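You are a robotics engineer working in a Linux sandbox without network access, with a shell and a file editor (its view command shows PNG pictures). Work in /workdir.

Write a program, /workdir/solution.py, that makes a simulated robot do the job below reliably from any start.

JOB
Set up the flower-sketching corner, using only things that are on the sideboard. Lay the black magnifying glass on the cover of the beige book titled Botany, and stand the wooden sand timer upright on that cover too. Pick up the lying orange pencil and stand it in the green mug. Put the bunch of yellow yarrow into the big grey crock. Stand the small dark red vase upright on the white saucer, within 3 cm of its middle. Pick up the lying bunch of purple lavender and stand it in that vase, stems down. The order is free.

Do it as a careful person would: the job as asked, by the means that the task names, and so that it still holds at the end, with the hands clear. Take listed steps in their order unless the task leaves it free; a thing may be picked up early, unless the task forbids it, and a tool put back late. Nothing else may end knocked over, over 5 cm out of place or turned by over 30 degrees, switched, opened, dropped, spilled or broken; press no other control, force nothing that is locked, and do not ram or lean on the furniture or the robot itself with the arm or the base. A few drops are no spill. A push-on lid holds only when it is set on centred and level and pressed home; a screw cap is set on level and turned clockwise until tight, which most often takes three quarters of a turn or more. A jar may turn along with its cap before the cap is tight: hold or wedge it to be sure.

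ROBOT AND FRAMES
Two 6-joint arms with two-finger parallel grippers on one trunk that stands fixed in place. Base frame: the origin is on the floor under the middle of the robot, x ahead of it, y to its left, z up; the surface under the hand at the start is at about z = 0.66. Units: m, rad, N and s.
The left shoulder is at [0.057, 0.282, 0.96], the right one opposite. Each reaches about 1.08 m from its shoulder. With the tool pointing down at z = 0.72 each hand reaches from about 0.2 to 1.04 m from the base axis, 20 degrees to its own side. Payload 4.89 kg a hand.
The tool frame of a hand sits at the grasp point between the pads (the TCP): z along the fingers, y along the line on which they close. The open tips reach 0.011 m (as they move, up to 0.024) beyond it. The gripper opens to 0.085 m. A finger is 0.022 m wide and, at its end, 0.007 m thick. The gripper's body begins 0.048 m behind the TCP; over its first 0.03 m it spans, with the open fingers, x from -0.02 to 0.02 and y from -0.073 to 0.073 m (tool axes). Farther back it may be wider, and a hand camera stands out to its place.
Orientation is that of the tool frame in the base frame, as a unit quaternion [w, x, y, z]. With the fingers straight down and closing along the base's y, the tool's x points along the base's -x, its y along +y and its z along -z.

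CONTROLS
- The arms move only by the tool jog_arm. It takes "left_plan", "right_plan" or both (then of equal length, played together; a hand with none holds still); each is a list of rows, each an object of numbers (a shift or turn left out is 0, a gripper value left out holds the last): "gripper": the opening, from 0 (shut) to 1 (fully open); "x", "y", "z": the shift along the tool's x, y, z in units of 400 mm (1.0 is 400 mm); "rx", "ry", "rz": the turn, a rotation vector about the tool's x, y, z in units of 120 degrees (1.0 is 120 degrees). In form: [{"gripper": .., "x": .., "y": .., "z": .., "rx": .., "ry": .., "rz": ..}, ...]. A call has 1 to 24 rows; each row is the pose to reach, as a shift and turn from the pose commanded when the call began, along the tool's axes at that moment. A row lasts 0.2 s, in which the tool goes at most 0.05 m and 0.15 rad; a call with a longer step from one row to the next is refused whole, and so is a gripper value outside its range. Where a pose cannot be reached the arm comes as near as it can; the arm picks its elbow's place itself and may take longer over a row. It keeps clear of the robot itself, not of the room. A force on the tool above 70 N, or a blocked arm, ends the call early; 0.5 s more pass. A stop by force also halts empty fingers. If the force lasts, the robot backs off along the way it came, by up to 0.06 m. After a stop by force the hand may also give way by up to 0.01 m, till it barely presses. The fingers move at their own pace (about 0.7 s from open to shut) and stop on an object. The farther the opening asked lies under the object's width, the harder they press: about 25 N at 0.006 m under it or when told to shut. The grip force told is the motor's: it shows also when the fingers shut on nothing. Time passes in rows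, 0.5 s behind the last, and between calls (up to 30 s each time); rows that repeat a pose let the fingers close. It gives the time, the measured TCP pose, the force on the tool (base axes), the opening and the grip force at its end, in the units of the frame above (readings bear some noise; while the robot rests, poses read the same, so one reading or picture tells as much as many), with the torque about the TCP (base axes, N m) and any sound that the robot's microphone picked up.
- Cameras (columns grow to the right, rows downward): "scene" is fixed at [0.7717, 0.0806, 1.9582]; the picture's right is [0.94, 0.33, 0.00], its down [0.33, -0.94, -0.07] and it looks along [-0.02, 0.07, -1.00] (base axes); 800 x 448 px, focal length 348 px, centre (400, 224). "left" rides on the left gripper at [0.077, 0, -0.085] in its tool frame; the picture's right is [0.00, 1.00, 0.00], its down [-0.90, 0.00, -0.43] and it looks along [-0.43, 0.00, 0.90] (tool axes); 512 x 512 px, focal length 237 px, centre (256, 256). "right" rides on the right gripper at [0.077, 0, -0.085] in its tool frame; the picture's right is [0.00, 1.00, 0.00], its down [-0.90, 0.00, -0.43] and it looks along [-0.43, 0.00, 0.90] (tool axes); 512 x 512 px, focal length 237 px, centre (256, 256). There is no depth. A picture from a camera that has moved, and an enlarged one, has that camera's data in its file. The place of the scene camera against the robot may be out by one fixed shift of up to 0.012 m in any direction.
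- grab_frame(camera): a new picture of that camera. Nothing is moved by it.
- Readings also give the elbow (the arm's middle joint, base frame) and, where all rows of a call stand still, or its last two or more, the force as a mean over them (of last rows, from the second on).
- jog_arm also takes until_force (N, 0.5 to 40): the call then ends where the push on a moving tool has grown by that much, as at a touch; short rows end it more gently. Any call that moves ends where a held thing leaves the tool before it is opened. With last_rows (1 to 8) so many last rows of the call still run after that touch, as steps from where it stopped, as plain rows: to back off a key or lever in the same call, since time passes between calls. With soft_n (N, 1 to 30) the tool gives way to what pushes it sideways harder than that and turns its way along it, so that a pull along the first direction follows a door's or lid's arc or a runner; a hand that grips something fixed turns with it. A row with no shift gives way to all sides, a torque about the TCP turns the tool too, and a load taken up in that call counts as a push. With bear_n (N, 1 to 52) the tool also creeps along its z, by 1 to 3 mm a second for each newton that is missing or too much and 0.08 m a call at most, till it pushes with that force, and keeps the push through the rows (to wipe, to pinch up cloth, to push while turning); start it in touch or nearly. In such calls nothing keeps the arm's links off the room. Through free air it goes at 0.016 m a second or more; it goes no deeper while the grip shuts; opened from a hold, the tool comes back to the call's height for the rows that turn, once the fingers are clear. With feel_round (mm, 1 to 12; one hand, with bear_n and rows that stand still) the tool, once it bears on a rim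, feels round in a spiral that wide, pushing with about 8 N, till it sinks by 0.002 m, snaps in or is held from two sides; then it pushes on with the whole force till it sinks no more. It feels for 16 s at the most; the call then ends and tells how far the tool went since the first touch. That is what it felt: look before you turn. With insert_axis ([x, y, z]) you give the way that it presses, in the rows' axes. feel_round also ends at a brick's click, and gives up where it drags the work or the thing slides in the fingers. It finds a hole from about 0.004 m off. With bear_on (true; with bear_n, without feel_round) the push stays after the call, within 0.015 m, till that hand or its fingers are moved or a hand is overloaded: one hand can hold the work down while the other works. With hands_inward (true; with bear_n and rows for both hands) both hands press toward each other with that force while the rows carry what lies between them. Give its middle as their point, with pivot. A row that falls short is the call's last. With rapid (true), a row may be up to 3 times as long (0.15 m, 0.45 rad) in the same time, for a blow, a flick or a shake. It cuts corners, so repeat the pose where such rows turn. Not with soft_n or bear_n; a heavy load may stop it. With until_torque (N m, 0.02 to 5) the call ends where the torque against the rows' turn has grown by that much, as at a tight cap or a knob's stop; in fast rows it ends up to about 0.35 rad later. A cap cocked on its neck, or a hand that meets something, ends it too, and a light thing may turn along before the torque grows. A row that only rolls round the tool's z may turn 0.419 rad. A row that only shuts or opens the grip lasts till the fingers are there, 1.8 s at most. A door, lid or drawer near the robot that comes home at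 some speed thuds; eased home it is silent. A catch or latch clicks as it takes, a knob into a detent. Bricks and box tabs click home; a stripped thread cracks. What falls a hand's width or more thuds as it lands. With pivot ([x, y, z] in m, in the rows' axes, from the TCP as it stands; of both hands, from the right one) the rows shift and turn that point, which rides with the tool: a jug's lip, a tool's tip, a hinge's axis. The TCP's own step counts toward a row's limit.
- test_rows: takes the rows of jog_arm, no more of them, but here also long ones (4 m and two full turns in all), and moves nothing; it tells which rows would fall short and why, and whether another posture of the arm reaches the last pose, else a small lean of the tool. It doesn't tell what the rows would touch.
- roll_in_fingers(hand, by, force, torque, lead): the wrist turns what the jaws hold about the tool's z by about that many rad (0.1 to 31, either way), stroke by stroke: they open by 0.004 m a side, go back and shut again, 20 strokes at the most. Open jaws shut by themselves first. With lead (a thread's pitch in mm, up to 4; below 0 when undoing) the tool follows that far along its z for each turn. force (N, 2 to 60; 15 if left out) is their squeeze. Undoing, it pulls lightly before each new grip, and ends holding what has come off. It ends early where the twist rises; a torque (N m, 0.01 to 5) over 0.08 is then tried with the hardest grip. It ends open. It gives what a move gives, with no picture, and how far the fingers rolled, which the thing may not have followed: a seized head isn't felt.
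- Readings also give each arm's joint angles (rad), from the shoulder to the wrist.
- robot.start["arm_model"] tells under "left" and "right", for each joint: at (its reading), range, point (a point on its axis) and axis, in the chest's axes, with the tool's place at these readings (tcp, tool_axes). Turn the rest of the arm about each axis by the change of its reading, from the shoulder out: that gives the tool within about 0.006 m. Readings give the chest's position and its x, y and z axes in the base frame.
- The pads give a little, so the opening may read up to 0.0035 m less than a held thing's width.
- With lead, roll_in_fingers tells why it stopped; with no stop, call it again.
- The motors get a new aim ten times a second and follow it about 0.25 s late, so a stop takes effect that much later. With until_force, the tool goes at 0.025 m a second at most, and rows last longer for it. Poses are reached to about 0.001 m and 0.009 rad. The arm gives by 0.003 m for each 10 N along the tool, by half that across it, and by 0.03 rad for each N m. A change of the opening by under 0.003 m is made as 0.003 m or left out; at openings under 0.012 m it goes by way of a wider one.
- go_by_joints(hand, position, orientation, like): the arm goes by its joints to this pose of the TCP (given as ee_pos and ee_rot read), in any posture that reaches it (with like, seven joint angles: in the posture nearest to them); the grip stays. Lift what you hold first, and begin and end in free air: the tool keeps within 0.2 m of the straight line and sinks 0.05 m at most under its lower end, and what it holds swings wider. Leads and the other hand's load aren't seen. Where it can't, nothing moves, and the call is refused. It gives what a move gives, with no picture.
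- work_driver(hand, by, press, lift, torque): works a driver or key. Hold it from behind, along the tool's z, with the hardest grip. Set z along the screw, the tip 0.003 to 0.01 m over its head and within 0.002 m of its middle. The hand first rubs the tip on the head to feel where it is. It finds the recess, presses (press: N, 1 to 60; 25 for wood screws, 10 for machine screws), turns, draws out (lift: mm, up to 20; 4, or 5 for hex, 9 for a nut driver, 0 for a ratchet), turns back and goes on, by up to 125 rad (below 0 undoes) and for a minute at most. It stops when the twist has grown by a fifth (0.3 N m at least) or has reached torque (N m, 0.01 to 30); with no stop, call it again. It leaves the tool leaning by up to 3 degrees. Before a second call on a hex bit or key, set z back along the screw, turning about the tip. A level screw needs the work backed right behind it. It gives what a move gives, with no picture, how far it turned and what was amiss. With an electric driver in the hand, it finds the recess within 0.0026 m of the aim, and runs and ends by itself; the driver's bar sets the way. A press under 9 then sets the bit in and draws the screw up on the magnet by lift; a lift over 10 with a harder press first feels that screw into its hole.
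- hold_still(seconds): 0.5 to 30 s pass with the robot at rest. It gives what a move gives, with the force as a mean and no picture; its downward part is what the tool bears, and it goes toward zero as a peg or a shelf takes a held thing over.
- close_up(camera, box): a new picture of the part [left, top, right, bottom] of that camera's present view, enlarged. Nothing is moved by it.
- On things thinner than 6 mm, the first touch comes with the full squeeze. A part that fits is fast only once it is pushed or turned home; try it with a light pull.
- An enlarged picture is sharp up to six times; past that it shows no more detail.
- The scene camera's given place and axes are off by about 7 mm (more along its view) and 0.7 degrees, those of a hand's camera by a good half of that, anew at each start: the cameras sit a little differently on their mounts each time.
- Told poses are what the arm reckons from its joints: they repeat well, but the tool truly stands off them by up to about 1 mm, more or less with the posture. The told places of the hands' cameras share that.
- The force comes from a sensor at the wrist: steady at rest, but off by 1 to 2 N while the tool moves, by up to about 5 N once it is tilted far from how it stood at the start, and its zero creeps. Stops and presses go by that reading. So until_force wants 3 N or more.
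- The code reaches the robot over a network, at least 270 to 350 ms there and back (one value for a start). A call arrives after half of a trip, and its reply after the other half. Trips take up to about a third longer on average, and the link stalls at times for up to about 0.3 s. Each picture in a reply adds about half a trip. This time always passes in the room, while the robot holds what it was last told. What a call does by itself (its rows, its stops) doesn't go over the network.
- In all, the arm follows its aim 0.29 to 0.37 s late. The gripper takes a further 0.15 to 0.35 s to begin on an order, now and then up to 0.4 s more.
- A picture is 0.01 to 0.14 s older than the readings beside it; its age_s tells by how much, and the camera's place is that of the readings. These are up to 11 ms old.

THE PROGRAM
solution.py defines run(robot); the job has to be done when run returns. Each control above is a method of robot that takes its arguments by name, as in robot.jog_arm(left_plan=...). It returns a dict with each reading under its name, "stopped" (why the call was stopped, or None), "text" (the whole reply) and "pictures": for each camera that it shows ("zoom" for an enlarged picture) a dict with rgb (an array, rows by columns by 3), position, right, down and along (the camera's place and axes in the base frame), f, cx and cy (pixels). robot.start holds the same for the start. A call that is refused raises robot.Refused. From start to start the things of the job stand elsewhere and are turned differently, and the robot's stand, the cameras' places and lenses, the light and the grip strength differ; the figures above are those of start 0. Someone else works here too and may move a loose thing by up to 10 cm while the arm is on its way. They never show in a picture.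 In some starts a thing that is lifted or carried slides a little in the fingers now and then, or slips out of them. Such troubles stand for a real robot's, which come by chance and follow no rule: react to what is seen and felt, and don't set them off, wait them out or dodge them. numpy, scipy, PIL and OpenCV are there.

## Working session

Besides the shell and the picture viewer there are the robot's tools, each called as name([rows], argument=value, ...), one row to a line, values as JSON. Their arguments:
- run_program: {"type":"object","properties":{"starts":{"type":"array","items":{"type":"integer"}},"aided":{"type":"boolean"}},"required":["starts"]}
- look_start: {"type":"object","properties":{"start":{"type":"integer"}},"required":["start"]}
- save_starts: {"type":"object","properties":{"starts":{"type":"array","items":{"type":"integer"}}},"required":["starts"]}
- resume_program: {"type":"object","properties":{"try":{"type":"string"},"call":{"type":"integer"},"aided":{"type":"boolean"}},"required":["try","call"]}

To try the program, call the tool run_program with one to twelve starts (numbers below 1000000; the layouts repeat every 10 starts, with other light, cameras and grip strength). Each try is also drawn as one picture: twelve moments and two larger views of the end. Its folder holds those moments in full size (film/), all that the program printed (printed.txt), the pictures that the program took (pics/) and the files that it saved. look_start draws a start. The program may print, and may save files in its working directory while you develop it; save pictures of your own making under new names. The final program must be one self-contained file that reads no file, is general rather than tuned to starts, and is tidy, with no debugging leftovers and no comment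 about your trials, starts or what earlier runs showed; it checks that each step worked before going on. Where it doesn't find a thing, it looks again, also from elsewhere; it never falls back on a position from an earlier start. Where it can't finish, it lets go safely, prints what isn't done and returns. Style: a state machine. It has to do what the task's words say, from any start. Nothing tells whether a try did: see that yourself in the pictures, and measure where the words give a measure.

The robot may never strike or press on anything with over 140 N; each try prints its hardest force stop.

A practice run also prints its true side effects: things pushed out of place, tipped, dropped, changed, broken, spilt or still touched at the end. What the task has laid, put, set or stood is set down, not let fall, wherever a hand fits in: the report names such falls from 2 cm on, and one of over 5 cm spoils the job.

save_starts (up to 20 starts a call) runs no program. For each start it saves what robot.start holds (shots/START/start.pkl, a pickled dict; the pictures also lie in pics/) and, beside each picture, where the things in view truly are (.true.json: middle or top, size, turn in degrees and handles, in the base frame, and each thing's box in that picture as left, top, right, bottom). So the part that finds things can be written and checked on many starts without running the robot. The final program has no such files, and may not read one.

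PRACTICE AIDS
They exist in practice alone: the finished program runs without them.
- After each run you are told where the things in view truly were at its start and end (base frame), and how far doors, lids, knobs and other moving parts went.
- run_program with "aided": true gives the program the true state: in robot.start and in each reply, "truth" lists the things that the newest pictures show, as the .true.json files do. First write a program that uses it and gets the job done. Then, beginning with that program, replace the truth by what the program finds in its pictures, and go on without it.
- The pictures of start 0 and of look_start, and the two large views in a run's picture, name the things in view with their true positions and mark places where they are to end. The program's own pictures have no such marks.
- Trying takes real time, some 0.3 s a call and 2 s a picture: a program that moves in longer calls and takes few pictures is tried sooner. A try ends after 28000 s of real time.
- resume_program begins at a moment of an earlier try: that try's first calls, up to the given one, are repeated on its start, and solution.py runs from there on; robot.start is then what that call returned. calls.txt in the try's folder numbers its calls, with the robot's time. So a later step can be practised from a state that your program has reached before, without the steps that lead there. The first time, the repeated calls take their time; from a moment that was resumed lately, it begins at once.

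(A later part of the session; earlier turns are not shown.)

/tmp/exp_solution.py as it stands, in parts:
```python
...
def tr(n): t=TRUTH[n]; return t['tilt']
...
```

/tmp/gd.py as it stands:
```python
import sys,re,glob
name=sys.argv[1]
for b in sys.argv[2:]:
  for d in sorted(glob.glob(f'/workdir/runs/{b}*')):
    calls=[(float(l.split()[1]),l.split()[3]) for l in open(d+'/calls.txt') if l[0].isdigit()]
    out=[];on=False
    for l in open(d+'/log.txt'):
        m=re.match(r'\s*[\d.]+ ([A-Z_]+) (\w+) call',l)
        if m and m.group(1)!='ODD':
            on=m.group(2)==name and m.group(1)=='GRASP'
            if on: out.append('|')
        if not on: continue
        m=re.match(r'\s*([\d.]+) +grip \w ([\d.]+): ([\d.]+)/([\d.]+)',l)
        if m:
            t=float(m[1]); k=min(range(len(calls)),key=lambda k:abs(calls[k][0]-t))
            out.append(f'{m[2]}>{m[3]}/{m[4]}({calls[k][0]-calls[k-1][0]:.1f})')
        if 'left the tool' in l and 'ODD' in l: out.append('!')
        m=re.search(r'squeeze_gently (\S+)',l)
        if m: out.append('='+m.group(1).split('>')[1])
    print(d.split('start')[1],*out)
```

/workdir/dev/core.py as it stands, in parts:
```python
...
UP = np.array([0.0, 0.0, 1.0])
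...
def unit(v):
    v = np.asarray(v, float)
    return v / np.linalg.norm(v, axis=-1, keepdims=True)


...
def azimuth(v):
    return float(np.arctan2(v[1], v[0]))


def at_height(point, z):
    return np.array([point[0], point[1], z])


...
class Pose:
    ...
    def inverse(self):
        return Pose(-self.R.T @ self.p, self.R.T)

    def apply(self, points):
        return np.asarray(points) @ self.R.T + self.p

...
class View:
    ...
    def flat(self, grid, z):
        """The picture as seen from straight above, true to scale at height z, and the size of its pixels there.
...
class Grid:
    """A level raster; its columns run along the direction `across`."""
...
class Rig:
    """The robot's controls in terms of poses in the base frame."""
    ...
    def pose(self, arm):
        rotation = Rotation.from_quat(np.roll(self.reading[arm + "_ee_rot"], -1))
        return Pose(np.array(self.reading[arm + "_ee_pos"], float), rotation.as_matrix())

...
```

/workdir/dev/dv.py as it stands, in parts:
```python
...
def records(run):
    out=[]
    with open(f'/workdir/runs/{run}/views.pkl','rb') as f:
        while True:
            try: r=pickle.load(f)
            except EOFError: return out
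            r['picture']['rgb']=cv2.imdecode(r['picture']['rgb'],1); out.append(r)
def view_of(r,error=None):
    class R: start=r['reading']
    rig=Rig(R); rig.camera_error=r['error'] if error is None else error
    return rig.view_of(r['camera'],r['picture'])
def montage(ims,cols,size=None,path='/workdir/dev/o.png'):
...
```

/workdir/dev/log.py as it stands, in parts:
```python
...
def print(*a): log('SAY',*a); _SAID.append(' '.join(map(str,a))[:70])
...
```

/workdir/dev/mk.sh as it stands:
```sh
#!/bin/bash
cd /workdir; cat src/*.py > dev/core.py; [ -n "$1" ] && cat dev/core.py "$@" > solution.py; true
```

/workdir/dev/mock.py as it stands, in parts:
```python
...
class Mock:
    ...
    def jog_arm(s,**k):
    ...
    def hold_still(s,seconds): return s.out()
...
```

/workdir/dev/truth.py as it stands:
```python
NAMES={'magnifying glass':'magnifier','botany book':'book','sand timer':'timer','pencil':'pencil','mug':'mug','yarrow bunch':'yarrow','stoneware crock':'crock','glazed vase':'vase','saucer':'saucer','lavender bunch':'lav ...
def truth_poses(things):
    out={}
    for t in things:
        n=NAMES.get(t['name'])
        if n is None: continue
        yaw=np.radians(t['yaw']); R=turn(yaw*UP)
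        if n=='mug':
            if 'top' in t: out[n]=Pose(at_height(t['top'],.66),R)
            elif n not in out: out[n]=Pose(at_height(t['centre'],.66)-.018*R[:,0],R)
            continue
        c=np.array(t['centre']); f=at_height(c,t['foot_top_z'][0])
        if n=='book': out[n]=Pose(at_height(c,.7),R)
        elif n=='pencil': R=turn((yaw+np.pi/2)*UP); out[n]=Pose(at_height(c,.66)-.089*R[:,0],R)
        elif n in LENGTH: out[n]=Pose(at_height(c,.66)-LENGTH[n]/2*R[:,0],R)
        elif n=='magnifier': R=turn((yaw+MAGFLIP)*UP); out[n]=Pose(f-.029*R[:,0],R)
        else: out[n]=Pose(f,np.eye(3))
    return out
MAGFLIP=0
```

View /workdir/dev/o.png

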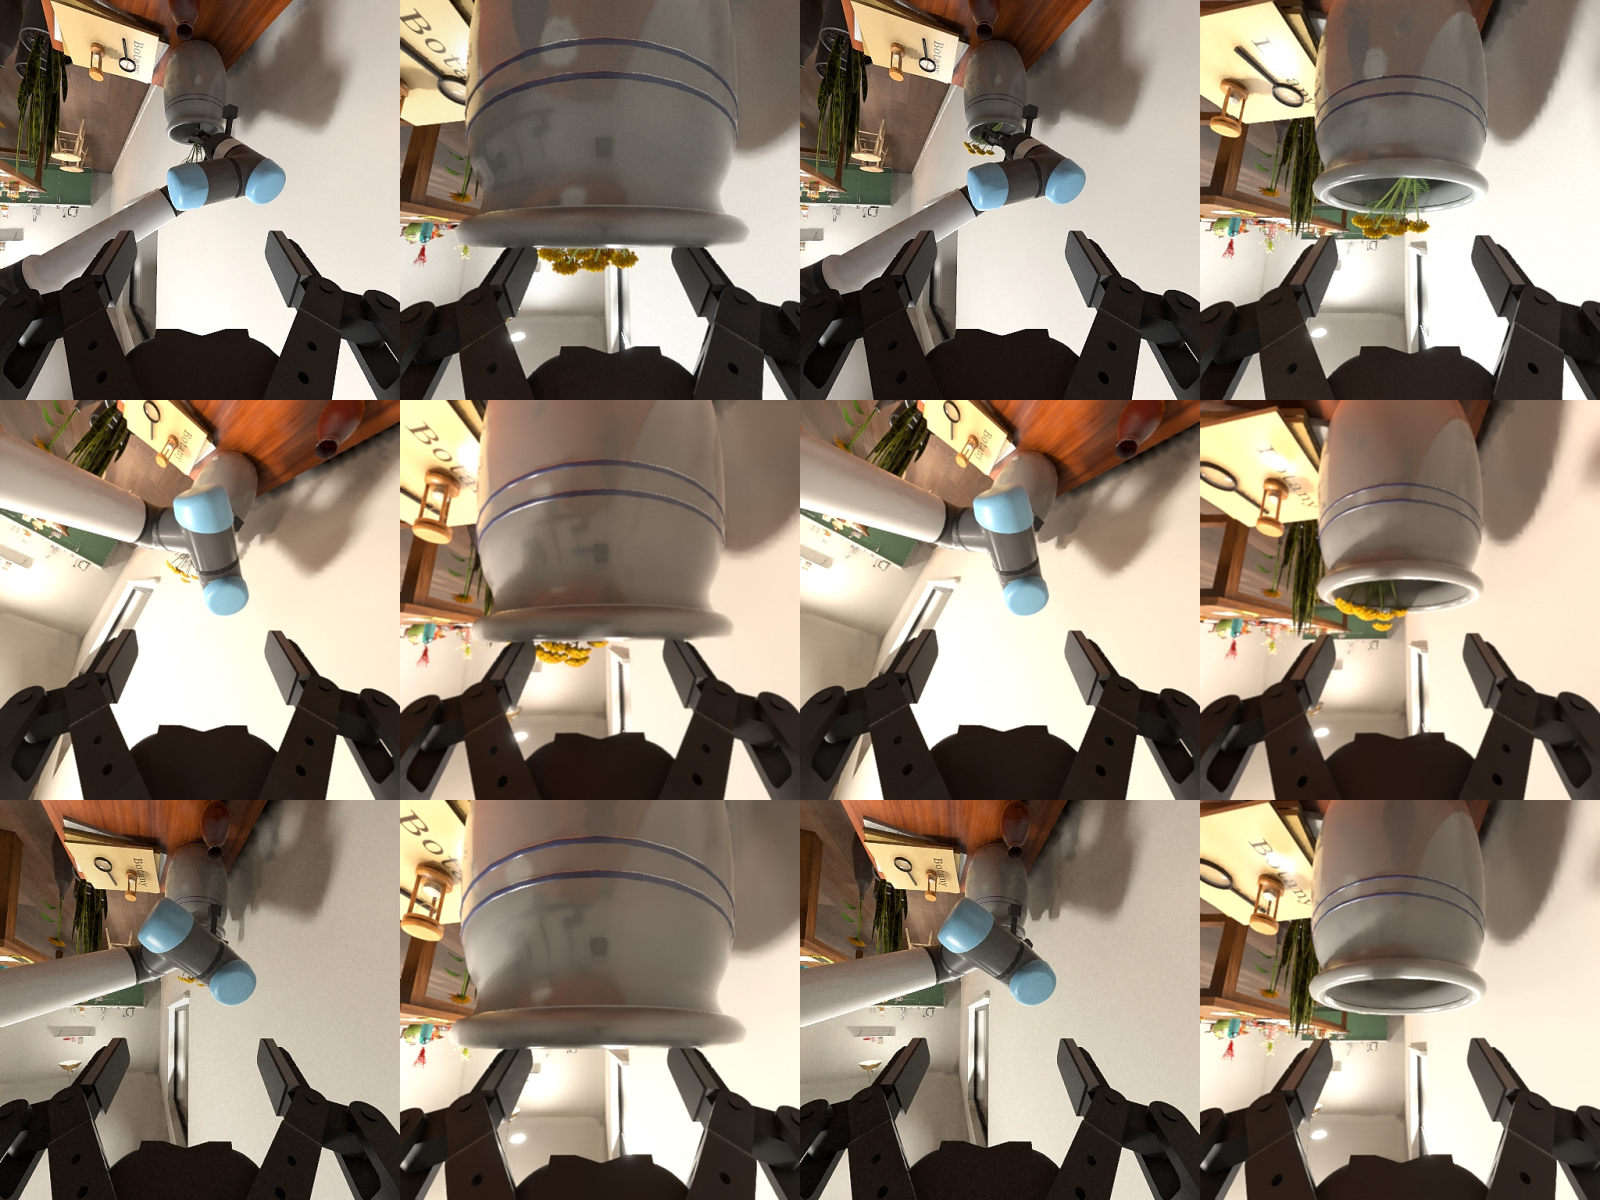

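```bash
cd /workdir; cat > /tmp/v4.py <<'E'
exec(open('/workdir/dev/dv.py').read())
ims=[]
for d in sorted(glob.glob('/workdir/runs/075_*')):
    run=d.split('/')[-1]; R=records(run)
    i=[k for k,r in enumerate(R) if r['state']=='set_down' and r['name']=='yarrow'][-3]; r=R[i]
    class Rb: start=r['reading']
    tool=Rig(Rb).pose(r['arm']); th=tool@Pose(*r['grasp']).inverse(); t=r['truth']['yarrow bunch']; C=Pose(*r['things']['crock'])
    h=unit(at_height(tool.R[:,2],0)); c=np.array(t['centre'])
    print(run[-2:],r['arm'],'az',round(np.degrees(azimuth(h))),'exp tilt',round(np.degrees(np.arccos(th.R[2,2]))),'true',t['tilt'],'centre in thing',(th.inverse().apply(c)*1000).round(),'depth',round((C.p[2]+.238-th.apply([0,0,.012])[2])*1000), 'end',((np.array(R[-1]['truth']['yarrow bunch']['centre'])-C.p)@np.column_stack([h,np.cross(UP,h),UP])*1000).round())
    for r in R[i+3:][::-1]:
        if r['camera']=='scene' and r['state']=='review' and r['picture']['f']>500:
            v=view_of(r); g=Grid(C.p,(.14,.14),.0008,h); rgb,gr=v.flat(g,C.p[2]+.24)
            if np.isfinite(gr).mean()>.8: ims.append(rgb); break
    else:
        for r in R[i+3:][::-1]:
          if r['camera']=='scene' and r['picture']['f']>500:
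            v=view_of(r); g=Grid(C.p,(.14,.14),.0008,h); rgb,gr=v.flat(g,C.p[2]+.24)
            if np.isfinite(gr).mean()>.9: ims.append(rgb); break
montage(ims,6,(300,300))
E
python3 /tmp/v4.py
```

```text
50 right az 30 exp tilt 82 true 83 centre in thing [103.  -2.  19.] depth 56 end [  8. -22. 101.]
52 right az 30 exp tilt 81 true 75 centre in thing [103.  -2.  14.] depth 53 end [-3. -0. 96.]
54 right az -45 exp tilt 81 true 81 centre in thing [104.  -2.  17.] depth 56 end [-4.  5. 99.]
60 left az -15 exp tilt 81 true 80 centre in thing [105.  -0.  16.] depth 53 end [18. -0. 96.]
61 right az -45 exp tilt 81 true 82 centre in thing [103.  -2.  18.] depth 55 end [-8.  9. 87.]
62 right az 30 exp tilt 82 true 76 centre in thing [106.  -2.  14.] depth 53 end [ 2. 10. 86.]
63 right az -29 exp tilt 81 true 82 centre in thing [104.  -2.  19.] depth 56 end [ 13. -12. 102.]
65 right az -90 exp tilt 81 true 74 centre in thing [104.  -2.  12.] depth 56 end [ 13.   2. 227.]
66 right az -45 exp tilt 81 true 78 centre in thing [104.  -1.  14.] depth 55 end [-5.  8. 87.]
67 right az -45 exp tilt 81 true 82 centre in thing [104.  -2.  18.] depth 55 end [ 44. -27. 163.]
68 right az -30 exp tilt 81 true 81 centre in thing [106.  -2.  16.] depth 55 end [ 1.  4. 96.]
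69 right az -45 exp tilt 81 true 82 centre in thing [103.  -2.  18.] depth 56 end [  4. -14. 101.]
```

View /workdir/dev/o.png

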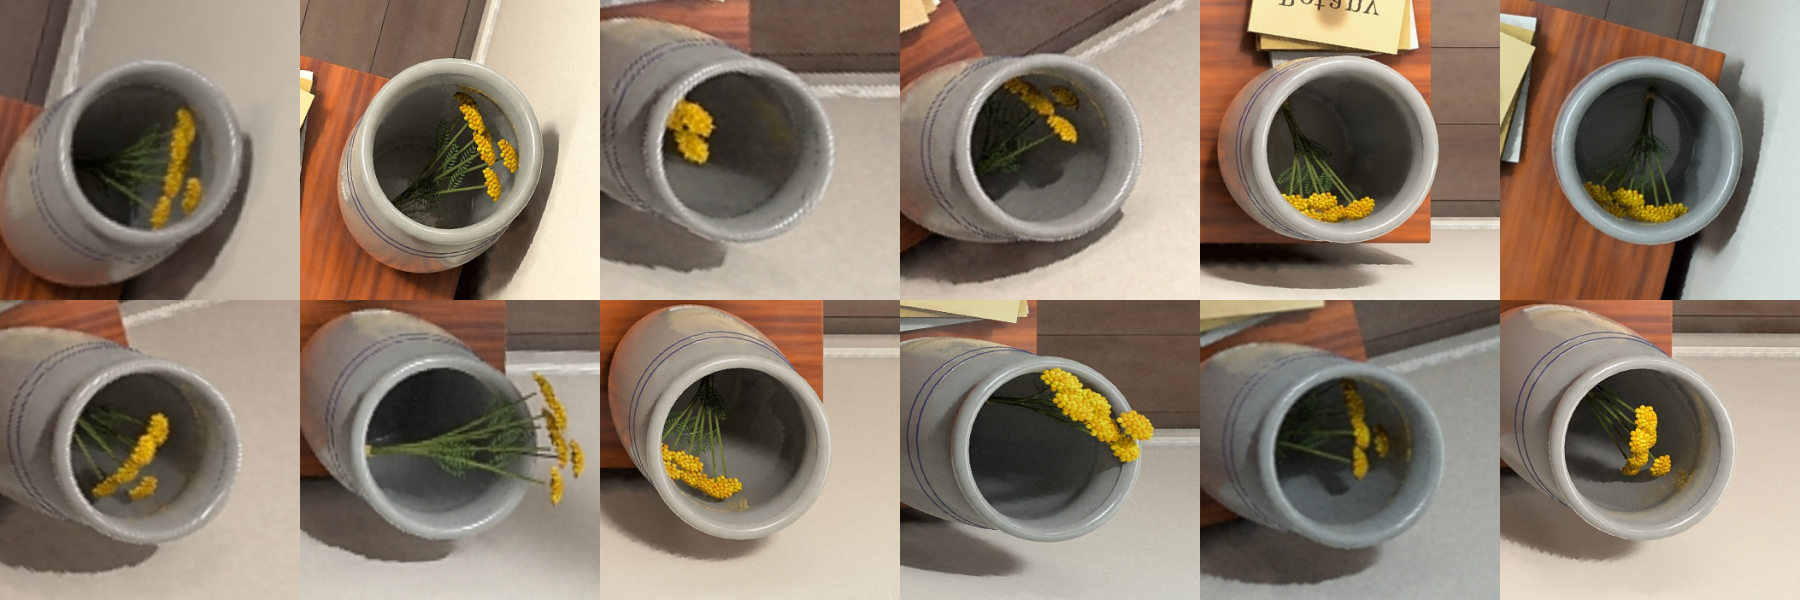

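```bash
cd /workdir; python3 /tmp/gd.py yarrow 052 056 | sed -E 's/\| 3[0-9]\.[0-9]>[^|]*//g' | cut -c1-200; python3 /tmp/gd.py lavender 056 | cut -c1-400; cat runs/068_start54/printed.txt | cut -c1-700; cat runs/066_start50/printed.txt runs/065_start50/printed.txt | cut -c1-500
```

```text
23 | 9.2>13.2/9.4(2.8) =13.2/8.8 
28 | 9.2>13.1/9.3(2.9) =13.1/9.1 
31 | 9.2>13.3/8.3(2.9) =13.3/8.7 
35 | 9.2>12.8/13.4(3.1) =12.8/13.8 
40 | 9.2>12.8/10.6(2.9) =12.8/10.3 
42 | 9.2>12.8/9.0(3.0) =12.8/9.1 
44 | 9.2>12.9/10.6(2.2) =12.9/10.3 
46 | 9.2>12.8/13.2(3.3) =12.8/13.4 
50 | 9.4>12.8/13.6(2.4) =12.5/13.0 ! | | 9.4>12.5/14.8(2.4) =12.2/8.0 | 9.4>11.5/5.9(3.4) 12.9>12.5/0.0(2.0) 8.1>11.2/16.4(1.6) =10.9/16.9 
51 | 9.4>13.3/6.9(2.7) =13.3/7.1 
52 | 9.4>13.2/11.0(2.2) =12.8/10.9 | 9.4>12.8/10.7(2.9) =12.8/10.3 | 9.4>12.8/9.1(2.1) =12.8/9.0 
53 | 9.4>12.9/11.3(2.2) =12.9/11.0 
54 | 9.4>13.3/9.9(2.3) =12.7/10.2 
55 | 9.4>13.2/7.7(2.2) =13.2/7.8 
56 | | 9.4>13.1/7.7(2.3) =13.1/8.1 
57 | 9.4>12.7/8.7(2.8) =12.7/8.9 
58 | 9.4>13.3/7.7(3.0) =13.3/7.4 
59 | 9.4>12.8/10.7(2.9) =12.8/10.0 
50 | 43.3>46.4/12.1(3.1) =46.4/12.0 | 43.3>46.4/12.6(2.0) =46.4/12.8 | 43.3>43.5/0.1(2.0) 39.9>40.6/3.1(1.8) 43.4>43.2/0.0(2.2) 38.6>40.0/5.2(1.8) 42.1>41.9/0.1(1.8) 37.3>39.7/6.6(1.6) =39.7/6.7
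51 | 43.3>46.7/6.4(2.0) =46.7/7.0
52 | 43.3>46.4/8.7(2.8) =46.4/8.3 | 43.3>46.8/9.4(2.8) =46.8/9.0
53 | 43.3>46.2/9.6(2.6) =46.2/9.3
54 | 43.3>46.3/8.8(2.4) =46.3/8.5 | 43.3>46.3/8.2(2.0) =46.3/8.3
55 | 43.3>46.7/8.1(2.8) =46.7/8.2
56 | 43.3>46.7/7.4(2.8) =46.7/7.1
57 | 43.3>46.4/10.2(1.9) =46.4/9.6
58 | 43.3>46.8/8.7(2.7) =46.8/9.0
59 | 43.3>46.0/9.5(2.7) =46.0/9.8 | 43.3>46.4/8.7(3.0) =46.4/8.2
```

```bash
cd /workdir; cat > /tmp/x7.py <<'E'
import json
def run(robot):
    rng=np.random.default_rng(1); out=[]
    def both(rows): return robot.jog_arm(left_plan=rows,right_plan=rows)
    r=robot.test_rows(left_plan=[{"z":0.0}]); fast='left_opening' in r; print(fast,[k for k in r][:6])
    for n in range(36):
        a,b=[(34,20),(24,20),(34,10.5)][n%3]
        r=both([{"gripper":a/85}]); t0=r['time_s']; tr=[(0,r['left_opening'],r['right_opening'],0,0)]
        r=both([{"gripper":b/85,"z":(-1)**n*0.0001/0.4}])
        for k in range(5 if fast else 3):
            tr.append((round(r['time_s']-t0,2),r['left_opening'],r['right_opening'],r['left_grasp_force'],r['right_grasp_force']))
            if k<(4 if fast else 2): r=robot.test_rows(left_plan=[{"z":0.0}]) if fast else robot.hold_still(seconds=0.5)
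        out.append((a,b,tr))
    json.dump(out,open('tr.json','w'))
E
bash dev/mk.sh /tmp/x7.py
```

```text
(no output)
```

run_program(starts=[50,62,60,54])

```text
start 50: the program ran to its end; ended at 217 s after 145 calls; force stops 0; side effects: none; picture: runs/076_start50/film.png
truly, at the start (base frame, m): magnifying glass middle [0.772, 0.004, 0.664], turned 54.0 degrees; botany book middle [0.773, -0.237, 0.696], turned -36.0 degrees; sand timer middle [0.727, 0.198, 0.7], turned 89.0 degrees; pencil middle [0.276, 0.162, 0.664], turned 45.0 degrees; yarrow bunch middle [0.435, 0.211, 0.678], turned -49.0 degrees; stoneware crock middle [0.969, -0.066, 0.779], turned 126.0 degrees; glazed vase middle [0.616, 0.067, 0.715], turned 80.0 degrees; saucer middle [0.489, -0.094, 0.669], turned -133.0 degrees; lavender bunch middle [0.525, 0.402, 0.671], turned 161.0 degrees
truly, at the end (base frame, m): magnifying glass middle [0.772, 0.004, 0.664], turned 54.0 degrees; botany book middle [0.773, -0.237, 0.696], turned -36.0 degrees; sand timer middle [0.727, 0.198, 0.7], turned 89.0 degrees; pencil middle [0.276, 0.162, 0.664], turned 45.0 degrees; yarrow bunch middle [0.435, 0.211, 0.678], turned -49.0 degrees; stoneware crock middle [0.969, -0.066, 0.779], turned 126.0 degrees; glazed vase middle [0.616, 0.067, 0.715], turned 80.0 degrees; saucer middle [0.489, -0.094, 0.669], turned -133.0 degrees; lavender bunch middle [0.525, 0.402, 0.671], turned 161.0 degrees
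False ['stopped', 'text', 'every row is in reach', 'pictures']

start 62: the program ran to its end; ended at 203 s after 145 calls; force stops 0; side effects: none; picture: runs/076_start62/film.png
truly, at the start (base frame, m): magnifying glass middle [0.609, -0.114, 0.664], turned 29.0 degrees; botany book middle [0.809, -0.272, 0.696], turned -36.0 degrees; sand timer middle [0.742, 0.152, 0.7], turned -59.0 degrees; pencil middle [0.312, 0.127, 0.664], turned 45.0 degrees; mug top [0.604, 0.357, 0.667], turned 152.0 degrees; yarrow bunch middle [0.47, 0.176, 0.678], turned -49.0 degrees; stoneware crock middle [0.989, -0.078, 0.779], turned 47.0 degrees; glazed vase middle [0.7, 0.021, 0.715], turned 92.0 degrees; saucer middle [0.545, -0.01, 0.669], turned -45.0 degrees; lavender bunch middle [0.582, 0.224, 0.671], turned -45.0 degrees; mug middle [0.588, 0.365, 0.707], turned 152.0 degrees
truly, at the end (base frame, m): magnifying glass middle [0.609, -0.114, 0.664], turned 29.0 degrees; botany book middle [0.809, -0.272, 0.696], turned -36.0 degrees; sand timer middle [0.742, 0.152, 0.7], turned -59.0 degrees; pencil middle [0.312, 0.127, 0.664], turned 45.0 degrees; mug top [0.604, 0.357, 0.667], turned 152.0 degrees; yarrow bunch middle [0.47, 0.176, 0.678], turned -49.0 degrees; stoneware crock middle [0.989, -0.078, 0.779], turned 47.0 degrees; glazed vase middle [0.7, 0.021, 0.715], turned 92.0 degrees; saucer middle [0.545, -0.01, 0.669], turned -45.0 degrees; lavender bunch middle [0.582, 0.224, 0.671], turned -45.0 degrees; mug middle [0.588, 0.365, 0.707], turned 152.0 degrees
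False ['stopped', 'text', 'every row is in reach', 'pictures']

start 60: the program ran to its end; ended at 214 s after 145 calls; force stops 0; side effects: none; picture: runs/076_start60/film.png
truly, at the start (base frame, m): magnifying glass middle [0.772, 0.004, 0.664], turned 54.0 degrees; botany book middle [0.773, -0.237, 0.696], turned -36.0 degrees; sand timer middle [0.727, 0.198, 0.7], turned 89.0 degrees; pencil middle [0.276, 0.162, 0.664], turned 45.0 degrees; mug top [0.371, 0.572, 0.667], turned -111.0 degrees; yarrow bunch middle [0.435, 0.211, 0.678], turned -49.0 degrees; stoneware crock middle [0.969, -0.066, 0.779], turned 126.0 degrees; glazed vase middle [0.616, 0.067, 0.715], turned 80.0 degrees; saucer middle [0.489, -0.094, 0.669], turned -133.0 degrees; lavender bunch middle [0.525, 0.402, 0.671], turned 161.0 degrees
truly, at the end (base frame, m): magnifying glass middle [0.772, 0.004, 0.664], turned 54.0 degrees; botany book middle [0.773, -0.237, 0.696], turned -36.0 degrees; sand timer middle [0.727, 0.198, 0.7], turned 89.0 degrees; pencil middle [0.276, 0.162, 0.664], turned 45.0 degrees; mug top [0.371, 0.572, 0.667], turned -111.0 degrees; yarrow bunch middle [0.435, 0.211, 0.678], turned -49.0 degrees; stoneware crock middle [0.969, -0.066, 0.779], turned 126.0 degrees; glazed vase middle [0.616, 0.067, 0.715], turned 80.0 degrees; saucer middle [0.489, -0.094, 0.669], turned -133.0 degrees; lavender bunch middle [0.525, 0.402, 0.671], turned 161.0 degrees
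False ['stopped', 'text', 'every row is in reach', 'pictures']

start 54: the program ran to its end; ended at 220 s after 145 calls; force stops 0; side effects: none; picture: runs/076_start54/film.png
truly, at the start (base frame, m): magnifying glass middle [0.525, -0.178, 0.664], turned 170.0 degrees; botany book middle [0.738, -0.272, 0.696], turned -36.0 degrees; sand timer middle [0.791, 0.07, 0.7], turned 2.0 degrees; pencil middle [0.241, 0.127, 0.664], turned 45.0 degrees; mug top [0.476, 0.414, 0.667], turned -138.0 degrees; yarrow bunch middle [0.4, 0.176, 0.678], turned -49.0 degrees; stoneware crock middle [0.867, -0.077, 0.779], turned -45.0 degrees; glazed vase middle [0.636, 0.108, 0.715], turned 106.0 degrees; saucer middle [0.541, 0.005, 0.669], turned -64.0 degrees; lavender bunch middle [0.518, 0.228, 0.671], turned -52.0 degrees
truly, at the end (base frame, m): magnifying glass middle [0.525, -0.178, 0.664], turned 170.0 degrees; botany book middle [0.738, -0.272, 0.696], turned -36.0 degrees; sand timer middle [0.791, 0.07, 0.7], turned 2.0 degrees; pencil middle [0.241, 0.127, 0.664], turned 45.0 degrees; mug top [0.476, 0.414, 0.667], turned -138.0 degrees; yarrow bunch middle [0.4, 0.176, 0.678], turned -49.0 degrees; stoneware crock middle [0.867, -0.077, 0.779], turned -45.0 degrees; glazed vase middle [0.636, 0.108, 0.715], turned 106.0 degrees; saucer middle [0.541, 0.005, 0.669], turned -64.0 degrees; lavender bunch middle [0.518, 0.228, 0.671], turned -52.0 degrees
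False ['stopped', 'text', 'every row is in reach', 'pictures']
```

```bash
cd /workdir; ls; wc -l src/*.py; ls runs | tail -20; cat dev/mk.sh
```

```text
dev
pics
runs
shots
solution.py
src
start0
  102 src/00_head.py
  132 src/10_kin.py
  195 src/20_plan.py
  226 src/30_view.py
   89 src/35_things.py
  366 src/40_find.py
  127 src/50_rig.py
  266 src/60_grasp.py
  216 src/65_crew.py
  342 src/70_job.py
 2061 total
071_start50
072_start50
073_start50
074_start50
075_start50
075_start52
075_start54
075_start60
075_start61
075_start62
075_start63
075_start65
075_start66
075_start67
075_start68
075_start69
076_start50
076_start54
076_start60
076_start62
#!/bin/bash
cd /workdir; cat src/*.py > dev/core.py; [ -n "$1" ] && cat dev/core.py "$@" > solution.py; true
```

```bash
cd /workdir; cat src/00_head.py src/50_rig.py src/65_crew.py
```

```text
"""Sets up the flower-sketching corner on the sideboard."""
from dataclasses import dataclass, field, replace
from enum import Enum
from itertools import combinations, islice, product

import cv2
import numpy as np
from scipy import ndimage
from scipy.optimize import least_squares
from scipy.spatial.transform import Rotation

UP = np.array([0.0, 0.0, 1.0])
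ARMS = ("left", "right")


class Setback(Exception):
    """A step did not work as planned; the state machine decides what follows."""


class Missing(Setback):
    """A thing is not where it should be."""

    def __init__(self, name):
        super().__init__(f"the {name} is not where it should be")
        self.name = name


def other(arm):
    return ARMS[1 - ARMS.index(arm)]


# ---------------------------------------------------------------- geometry

def unit(v):
    v = np.asarray(v, float)
    return v / np.linalg.norm(v, axis=-1, keepdims=True)


def heading(angle):
    return np.array([np.cos(angle), np.sin(angle), 0.0])


def azimuth(v):
    return float(np.arctan2(v[1], v[0]))


def at_height(point, z):
    return np.array([point[0], point[1], z])


def gap(a, b):
    """Horizontal distance of two points."""
    return float(np.hypot(a[0] - b[0], a[1] - b[1]))


def turn(rotvec):
    return Rotation.from_rotvec(rotvec).as_matrix()


def turn_between(a, b):
    """The shortest rotation that takes direction a to direction b."""
    axis = np.cross(a, b)
    sine = np.linalg.norm(axis)
    return np.eye(3) if sine < 1e-9 else turn(axis / sine * np.arctan2(sine, np.dot(a, b)))


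def axes(z, x_hint):
    """A rotation with this z axis whose x axis is as near to the hint as can be."""
    z = unit(z)
    x = unit(x_hint - z * np.dot(x_hint, z))
    return np.column_stack([x, np.cross(z, x), z])


@dataclass(frozen=True)
class Pose:
    p: np.ndarray
    R: np.ndarray

    def __matmul__(self, other):
        return Pose(self.p + self.R @ other.p, self.R @ other.R)

    def inverse(self):
        return Pose(-self.R.T @ self.p, self.R.T)

    def apply(self, points):
        return np.asarray(points) @ self.R.T + self.p

    def shifted(self, by):
        return Pose(self.p + by, self.R)

    def backed(self, by):
        return self.shifted(-by * self.R[:, 2])

    def line_to(self, other, step=0.01, angle=0.05):
        """Evenly spaced poses on the straight way to the other pose, without this one."""
        spin = Rotation.from_matrix(self.R.T @ other.R).as_rotvec()
        count = int(max(np.linalg.norm(other.p - self.p) / step, np.linalg.norm(spin) / angle)) + 1
        parts = np.arange(1, count + 1) / count
        turns = turn(parts[:, None] * spin)
        return [Pose(self.p + k * (other.p - self.p), self.R @ r) for k, r in zip(parts, turns)]


# ---------------------------------------------------------------- the robot

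LEAST_STEP, PAD_GIVE = 0.0031, 0.0007       # of the fingers' opening


class Rig:
    """The robot's controls in terms of poses in the base frame."""

    def __init__(self, robot):
        self.robot, self.reading = robot, robot.start
        self.aim = {arm: self.pose(arm) for arm in ARMS}
        self.asked = {arm: self.opening(arm) for arm in ARMS}
        self.camera_error, self.strength = {}, None

    def pose(self, arm):
        rotation = Rotation.from_quat(np.roll(self.reading[arm + "_ee_rot"], -1))
        return Pose(np.array(self.reading[arm + "_ee_pos"], float), rotation.as_matrix())

    def joints(self, arm):
        return np.delete(np.array(self.reading[arm + "_joint angles"], float), 2)

    def opening(self, arm):
        return float(self.reading[arm + "_opening"])

    def squeeze(self, arm):
        return float(self.reading[arm + "_grasp_force"])

    def force(self, arm):
        return np.array(self.reading[arm + "_ft_force"], float)

    def _jog(self, arm, rows, **options):
        self.reading = self.robot.jog_arm(**{arm + "_plan": rows}, **options)
        if self.reading["stopped"]:
            self.aim[arm] = self.pose(arm)
        return self.reading["stopped"]

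    def follow(self, arm, poses, **options):
        """Goes through the poses, one row each. Returns why it stopped early, or None."""
        for first in range(0, len(poses), 24):
            steps = [self.aim[arm].inverse() @ pose for pose in poses[first:first + 24]]
            rows = [np.append(s.p / 0.4, Rotation.from_matrix(s.R).as_rotvec() / np.radians(120)) for s in steps]
            stopped = self._jog(arm, [dict(zip(("x", "y", "z", "rx", "ry", "rz"), row.tolist())) for row in rows], **options)
            if stopped:
                return stopped
            self.aim[arm] = poses[first + len(steps) - 1]
            if np.linalg.norm(self.aim[arm].p - self.pose(arm).p) > 0.02:
                self.aim[arm] = self.pose(arm)
                return "the arm fell short"
        return None

    def move(self, arm, pose, pace=0.025, **options):
        return self.follow(arm, self.aim[arm].line_to(pose, pace, 3 * pace), **options)

    def travel(self, arm, corners, pace):
        """Follows a route in joint space; pace is the longest step of a row."""
        for a, b in zip(corners, corners[1:]):
            if a[4] * b[4] < 0:
                stopped = self._change_posture(arm, b)
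            else:
                stopped = self.follow(arm, paced(self.aim[arm], tool_poses(arm, joint_line(a, b, 0.004)), pace))
            if stopped or np.abs(self.joints(arm) - b).max() > 0.15:
                return stopped or "the arm took another posture"
        return None

    def _change_posture(self, arm, q):
        pose = tool_poses(arm, q)[0]
        try:
            self.reading = self.robot.go_by_joints(
                hand=arm, position=pose.p.tolist(), like=np.insert(q, 2, 0.0).tolist(),
                orientation=np.roll(Rotation.from_matrix(pose.R).as_quat(), 1).tolist())
        except self.robot.Refused as refusal:
            return str(refusal)
        self.aim[arm] = self.pose(arm) if self.reading["stopped"] else pose
        return self.reading["stopped"]

    def set_opening(self, arm, width):
        self.asked[arm] = float(np.clip(width, 0, FULL_OPENING))
        return self._jog(arm, [{"gripper": self.asked[arm] / FULL_OPENING}])

    def try_strength(self):
        """Shuts the empty fingers to learn how strong they are, and opens them again."""
        self.reading = self.robot.jog_arm(left_plan=[{"gripper": 0.0}], right_plan=[{"gripper": 0.0}])
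        self.rest()
        self.strength = max(self.squeeze(arm) for arm in ARMS)
        self.reading = self.robot.jog_arm(left_plan=[{"gripper": 1.0}], right_plan=[{"gripper": 1.0}])

    def rest(self, seconds=0.5):
        self.reading = self.robot.hold_still(seconds=seconds)

    def balls(self, arm):
        return arm_balls(arm, self.joints(arm), self.opening(arm))

    def view_of(self, camera, picture):
        view = View.of(camera, picture).corrected(self.camera_error.get(camera, np.zeros(6)))
        for arm in ARMS:
            centres, radii = self.balls(arm)
            ahead = (centres - view.pose.p) @ view.pose.R[:, 2] > 0.015
            view.hide(centres[ahead], radii[ahead] + (0.0 if arm == camera else 0.006))
        if camera in ARMS:
            view.hide(self.pose(camera).apply([(0, y, -0.068) for y in (-0.02, 0, 0.02)]), np.full(3, 0.03))
        beam = [(x, y, 0.77) for x in np.arange(-0.11, 0.13, 0.047) for y in np.arange(-0.53, 0.54, 0.053)]
        view.hide(np.array(beam), np.full(len(beam), 0.045))
        return view

    def look(self, camera):
        return self.view_of(camera, self.robot.grab_frame(camera=camera)["pictures"][camera])

    def look_closely(self, view, points):
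        """An enlarged picture of the part of a present view that holds the points."""
        pixels = view.pixels(points)
        low, high = pixels.min(axis=0), pixels.max(axis=0)
        half = np.clip(((high - low) / view.size).max(), 1 / 6, 1) * view.size / 2
        middle = np.clip((low + high) / 2, half, view.size - half)
        box = np.round(np.concatenate([middle - half, middle + half])).astype(int).tolist()
        return self.view_of(view.camera, self.robot.close_up(camera=view.camera, box=box)["pictures"]["zoom"])


def paced(start, poses, pace):
    """Picks rows from closely spaced poses, so that the tool speeds up and slows down gently."""
    steps = [a.inverse() @ b for a, b in zip([start] + poses, poses)]
    way = np.cumsum([max(np.linalg.norm(s.p), Rotation.from_matrix(s.R).magnitude() / 3) for s in steps]) / pace
    count = int(way[-1]) + 2
    speeds = np.minimum(1, 0.5 * np.minimum(np.arange(1, count + 1), np.arange(count, 0, -1)))
    rows = np.searchsorted(way, np.cumsum(speeds) / speeds.sum() * way[-1] - 1e-9)
    return [poses[k] for k in np.minimum(rows, len(poses) - 1)]


# ---------------------------------------------------------------- moving about and looking

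def must(stopped):
    if stopped:
        raise Setback(stopped)


def corners_round(point, half):
    return [point + half * side for side in np.vstack([np.eye(3), -np.eye(3)])]


class Skills:
    """What the states are made of: safe moves, ways to look at things, and the work of the fingers."""

    def __init__(self, robot):
        self.rig, self.rng = Rig(robot), np.random.default_rng(0)
        self.scene, self.parking, self.held = None, {}, {}

    def planner(self):
        return Planner(self.scene, {arm: self.rig.joints(arm) for arm in ARMS})

    def way(self, arm, q):
        """A free route to the posture, or None; what the arm holds stays over the top where that can be."""
        start, transfer = self.rig.joints(arm), self.held.get(arm)
        if not transfer:
            space = self.planner().space(arm, self.rig.opening(arm))
            return space.route(start, q, self.rng) or space.route(start, q, self.rng, margin=0.01)
        space = self.planner().space(arm, self.rig.opening(arm), [transfer.name], load_of(transfer.name, transfer.grasp))
        upright = None if transfer.name in LENGTH else transfer.grasp.R[2]
        return space.route(start, q, self.rng, upright, 0.09) or space.route(start, q, self.rng, upright, margin=0.012)

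    def go(self, arm, q, may_ask=True):
        """Moves the arm to a posture; if it finds no way, an empty other arm makes room for it."""
        if np.abs(self.rig.joints(arm) - q).max() < 0.01:
            return
        corners = self.way(arm, q)
        if corners is None and may_ask and other(arm) not in self.held:
            self.go(other(arm), self.parking[other(arm)], may_ask=False)
            corners = self.way(arm, q)
        if corners is None:
            raise Setback(f"no free way for the {arm} arm")
        must(self.rig.travel(arm, corners, 0.028 if arm in self.held else 0.042))

    def park(self, arm):
        self.go(arm, self.parking[arm])

    def aim_camera(self, arm, poses, costs):
        """Takes the empty hand to the best of these poses, and tells whether it got there."""
        start, space = self.rig.joints(arm), self.planner().space(arm, self.rig.opening(arm))
        q = np.vstack([joints_for(arm, poses, flip) for flip in (1, -1)])
        rough = np.tile(costs, 2) + 0.15 * np.abs(q - start).sum(axis=1) + 1.5 * (q[:, 4] * start[4] < 0)
        best = np.argsort(rough)[:np.count_nonzero(~np.isnan(rough))]
        room = space.room(q[best])
        for k in sorted(np.flatnonzero(room > 0.025), key=lambda k: rough[best[k]] + strain(q[best[k]], room[k] / 2))[:3]:
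            corners = space.route(self.rig.joints(arm), q[best[k]], self.rng)
            if corners and not self.rig.travel(arm, corners, 0.042):
                return True
        return False

    def watch(self, arm, targets, avoided, elevation, half):
        """A close picture of the targets by the empty hand's camera, from across the avoided lines of sight."""
        middle, tilt = np.mean(targets, axis=0), np.arccos(elevation)
        poses = [pose for distance in (0.3, 0.42, 0.55) for pose in viewpoints(middle, distance, tilt * np.array([0.5, 0.8, 1.05]))]
        eyes = np.array([(pose @ CAMERA_MOUNT).p for pose in poses])
        sights = unit(eyes - middle)
        costs = 3 * np.linalg.norm(eyes - middle, axis=1) + 3 * np.abs(sights[:, 2] - elevation)
        for line in avoided:
            costs += 4 * (sights @ unit(line)) ** 2 + 2 * (sights[:, :2] @ unit(line)[:2]) ** 2
        centres, radii = self.rig.balls(other(arm))
        if "crock" in self.scene.things and gap(middle, self.scene.things["crock"].p) > 0.1:
            centres = np.vstack([centres, self.scene.things["crock"].p + np.outer([0.08, 0.14, 0.2], UP)])
            radii = np.append(radii, [0.105] * 3)
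        for target in targets:
            costs += 4 * blocked(eyes, target + 0.02 * unit(eyes - target), centres, radii + 0.008)
        if self.rig.opening(arm) < 0.07:
            self.rig.set_opening(arm, FULL_OPENING)
        if not self.aim_camera(arm, poses, costs):
            return []
        return [self.rig.look_closely(self.rig.look(arm), corners_round(middle, half))]

    def glimpses(self, arm, point):
        """Ever more pictures of a place: by the hand as it stands, by the scene camera, then from two new sides."""
        if arm:
            yield self.rig.look(arm)
        yield self.rig.look_closely(self.rig.look("scene"), corners_round(point, 0.2))
        free, avoided = [arm for arm in ARMS if arm not in self.held], []
        for _ in range(2 * bool(free)):
            watcher = arm if arm in free else min(free, key=lambda arm: gap(shoulder(arm), point))
            for view in self.watch(watcher, [point], avoided, 0.92, 0.22):
                avoided.append(view.pose.p - point)
                yield view

    def relocate(self, name, arm, known=()):
        """Looks for a thing round where it was, notes where it is, and returns how far it has moved."""
        old, views = self.scene.things[name], list(known)
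        new = find_near(name, views, old) if views else None
        middle = old.apply([LOOKS[name].middle, 0, CROCK_HEIGHT if name == "crock" else 0.04])
        glimpses = self.glimpses(arm, middle)
        while new is None:
            views.append(next(glimpses, None))
            if views[-1] is None:
                raise Missing(name)
            new = find_near(name, views[-1:], old) or (len(views) > 1 and find_near(name, views, old)) or None
        self.scene.things[name] = new
        return displacement(name, old, new)

    def has_gone(self, name, arm):
        """Whether the thing's place shows without it, to this hand's camera or else to the scene camera."""
        pose = self.scene.things[name]
        for view in islice(self.glimpses(arm, pose.p), 2):
            found = match_in_place(name, view, pose, 0.1)
            if found.visible > 0.3:
                return found.fit < 0.6 * LOOKS[name].least
        return False

    def overview(self):
        """The scene camera's pictures of the whole top, with the empty hands out of the way."""
        for arm in ARMS:
            if arm not in self.held:
                self.park(arm)
        whole, board = self.rig.look("scene"), self.scene.board
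        edges = np.linspace(board.ends[0] - 0.1, board.ends[1] - 0.15, 4)
        return [whole] + [self.rig.look_closely(whole, [board.point(u, v, h) for u in pair for v in (0, -board.depth) for h in (0, 0.12)])
                          for pair in zip(edges, edges[1:])]

    def sweep(self, arm, shifts, yaws):
        """Pictures by the hand from above the top, at these distances to its own side."""
        board, views = self.scene.board, []
        self.park(other(arm))
        middle = board.local(np.array([0.45, 0.22 * SIDE[arm]]))[0]
        for shift, yaw in zip(shifts, yaws):
            poses = viewpoints(board.point(middle + shift * SIDE[arm], -0.26), 0.42, [0.0, 0.25])
            costs = np.array([20 * (1 + pose.R[2, 2]) + 2 * (1 + pose.R[:, 0] @ heading(yaw)) for pose in poses])
            if self.aim_camera(arm, poses, costs):
                views.append(self.rig.look(arm))
        return views

    def feel_for_top(self, arm, pose, grip):
        """Lowers the open fingers till they touch the top, and returns the grasp pose at the height felt."""
        rig = self.rig
        spare = grip.tip_height + tip_depth(pose.R, grip.width) - tip_depth(pose.R, grip.opening)
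        touch = pose.shifted(-spare * UP)
        rig.move(arm, pose.shifted(max(0.004 - spare, 0) * UP), 0.005, until_force=5)
        for _ in range(2):
            if not rig.move(arm, touch.shifted(-0.007 * UP), 0.001, until_force=4):
                raise Setback("the top was not felt")
            error = rig.pose(arm).p[2] - touch.p[2]
            if error < 0.004:
                break
        else:
            raise Setback("a finger landed on something")
        must(rig.move(arm, pose.shifted(error * UP), 0.004))
        return pose.shifted(error * UP)

    def squeeze_gently(self, arm, grip):
        """Closes on a bunch step by step till the squeeze holds it, which is well under what breaks it."""
        rig = self.rig
        stiffness = 1400 + 53 * rig.strength
        asked = grip.width - PAD_GIVE - grip.force / stiffness + 2 * LEAST_STEP
        for _ in range(8):
            if rig.asked[arm] - asked < 0.99 * LEAST_STEP:
                rig.set_opening(arm, rig.asked[arm] + LEAST_STEP)
            rig.set_opening(arm, asked)
            if rig.squeeze(arm) > 1:
                rig.rest()
            missing = grip.force - rig.squeeze(arm)
            if missing < 1.8 or asked < 0.5 * grip.width:
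                return
            asked -= LEAST_STEP if rig.squeeze(arm) < 1 else min(missing / stiffness, LEAST_STEP)

    def close_on(self, arm, grip):
        rig = self.rig
        if grip.gentle:
            self.squeeze_gently(arm, grip)
        else:
            rig.set_opening(arm, 0.0)
        if abs(rig.opening(arm) - grip.width) > (0.3 * grip.width if grip.gentle else 0.004) or rig.squeeze(arm) < 3:
            raise Setback("the fingers did not close on the thing as expected")

    def holds(self, arm):
        """Whether the fingers still have the thing; a gentle grip that has gone slack is tightened by the least step."""
        rig, grip = self.rig, GRIP[self.held[arm].name]
        if grip.gentle and rig.squeeze(arm) < 3:
            rig.rest(1.0)
            if rig.squeeze(arm) < 3:
                rig.set_opening(arm, rig.asked[arm] - LEAST_STEP)
                rig.rest()
        return rig.squeeze(arm) > 1.5 and rig.opening(arm) > 0.5 * grip.width

    def check_hold(self, arm):
        if not self.holds(arm):
            raise Setback("the thing has left the fingers")

    def lower(self, arm, pose, beyond):
        """Lowers the held thing to the pose, or a little beyond, till it is borne. Returns the height left to go.

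        The force reading wavers while the arm moves, so an early stop counts only if it comes twice at one height.
        """
        rig, limit, last = self.rig, 4.0, np.inf
        for goal, pace in ((pose.shifted(0.008 * UP), 0.004), (pose.shifted(-beyond * UP), 0.0012)):
            while rig.move(arm, goal, pace, until_force=limit):
                self.check_hold(arm)
                left = rig.pose(arm).p[2] - pose.p[2]
                if left < 0.003 or last - left < 0.002:
                    return left
                limit, last = min(limit + 1.0, 7.0), left
        return rig.pose(arm).p[2] - pose.p[2]

    def release(self, arm):
        """Opens the fingers and draws the hand back."""
        rig, transfer = self.rig, self.held.pop(arm)
        self.scene.things[transfer.name] = rig.pose(arm) @ transfer.grasp.inverse()
        rig.set_opening(arm, rig.opening(arm) + GRIP[transfer.name].slack)
        rig.move(arm, rig.aim[arm].backed(GRIP[transfer.name].retreat), 0.012)
```

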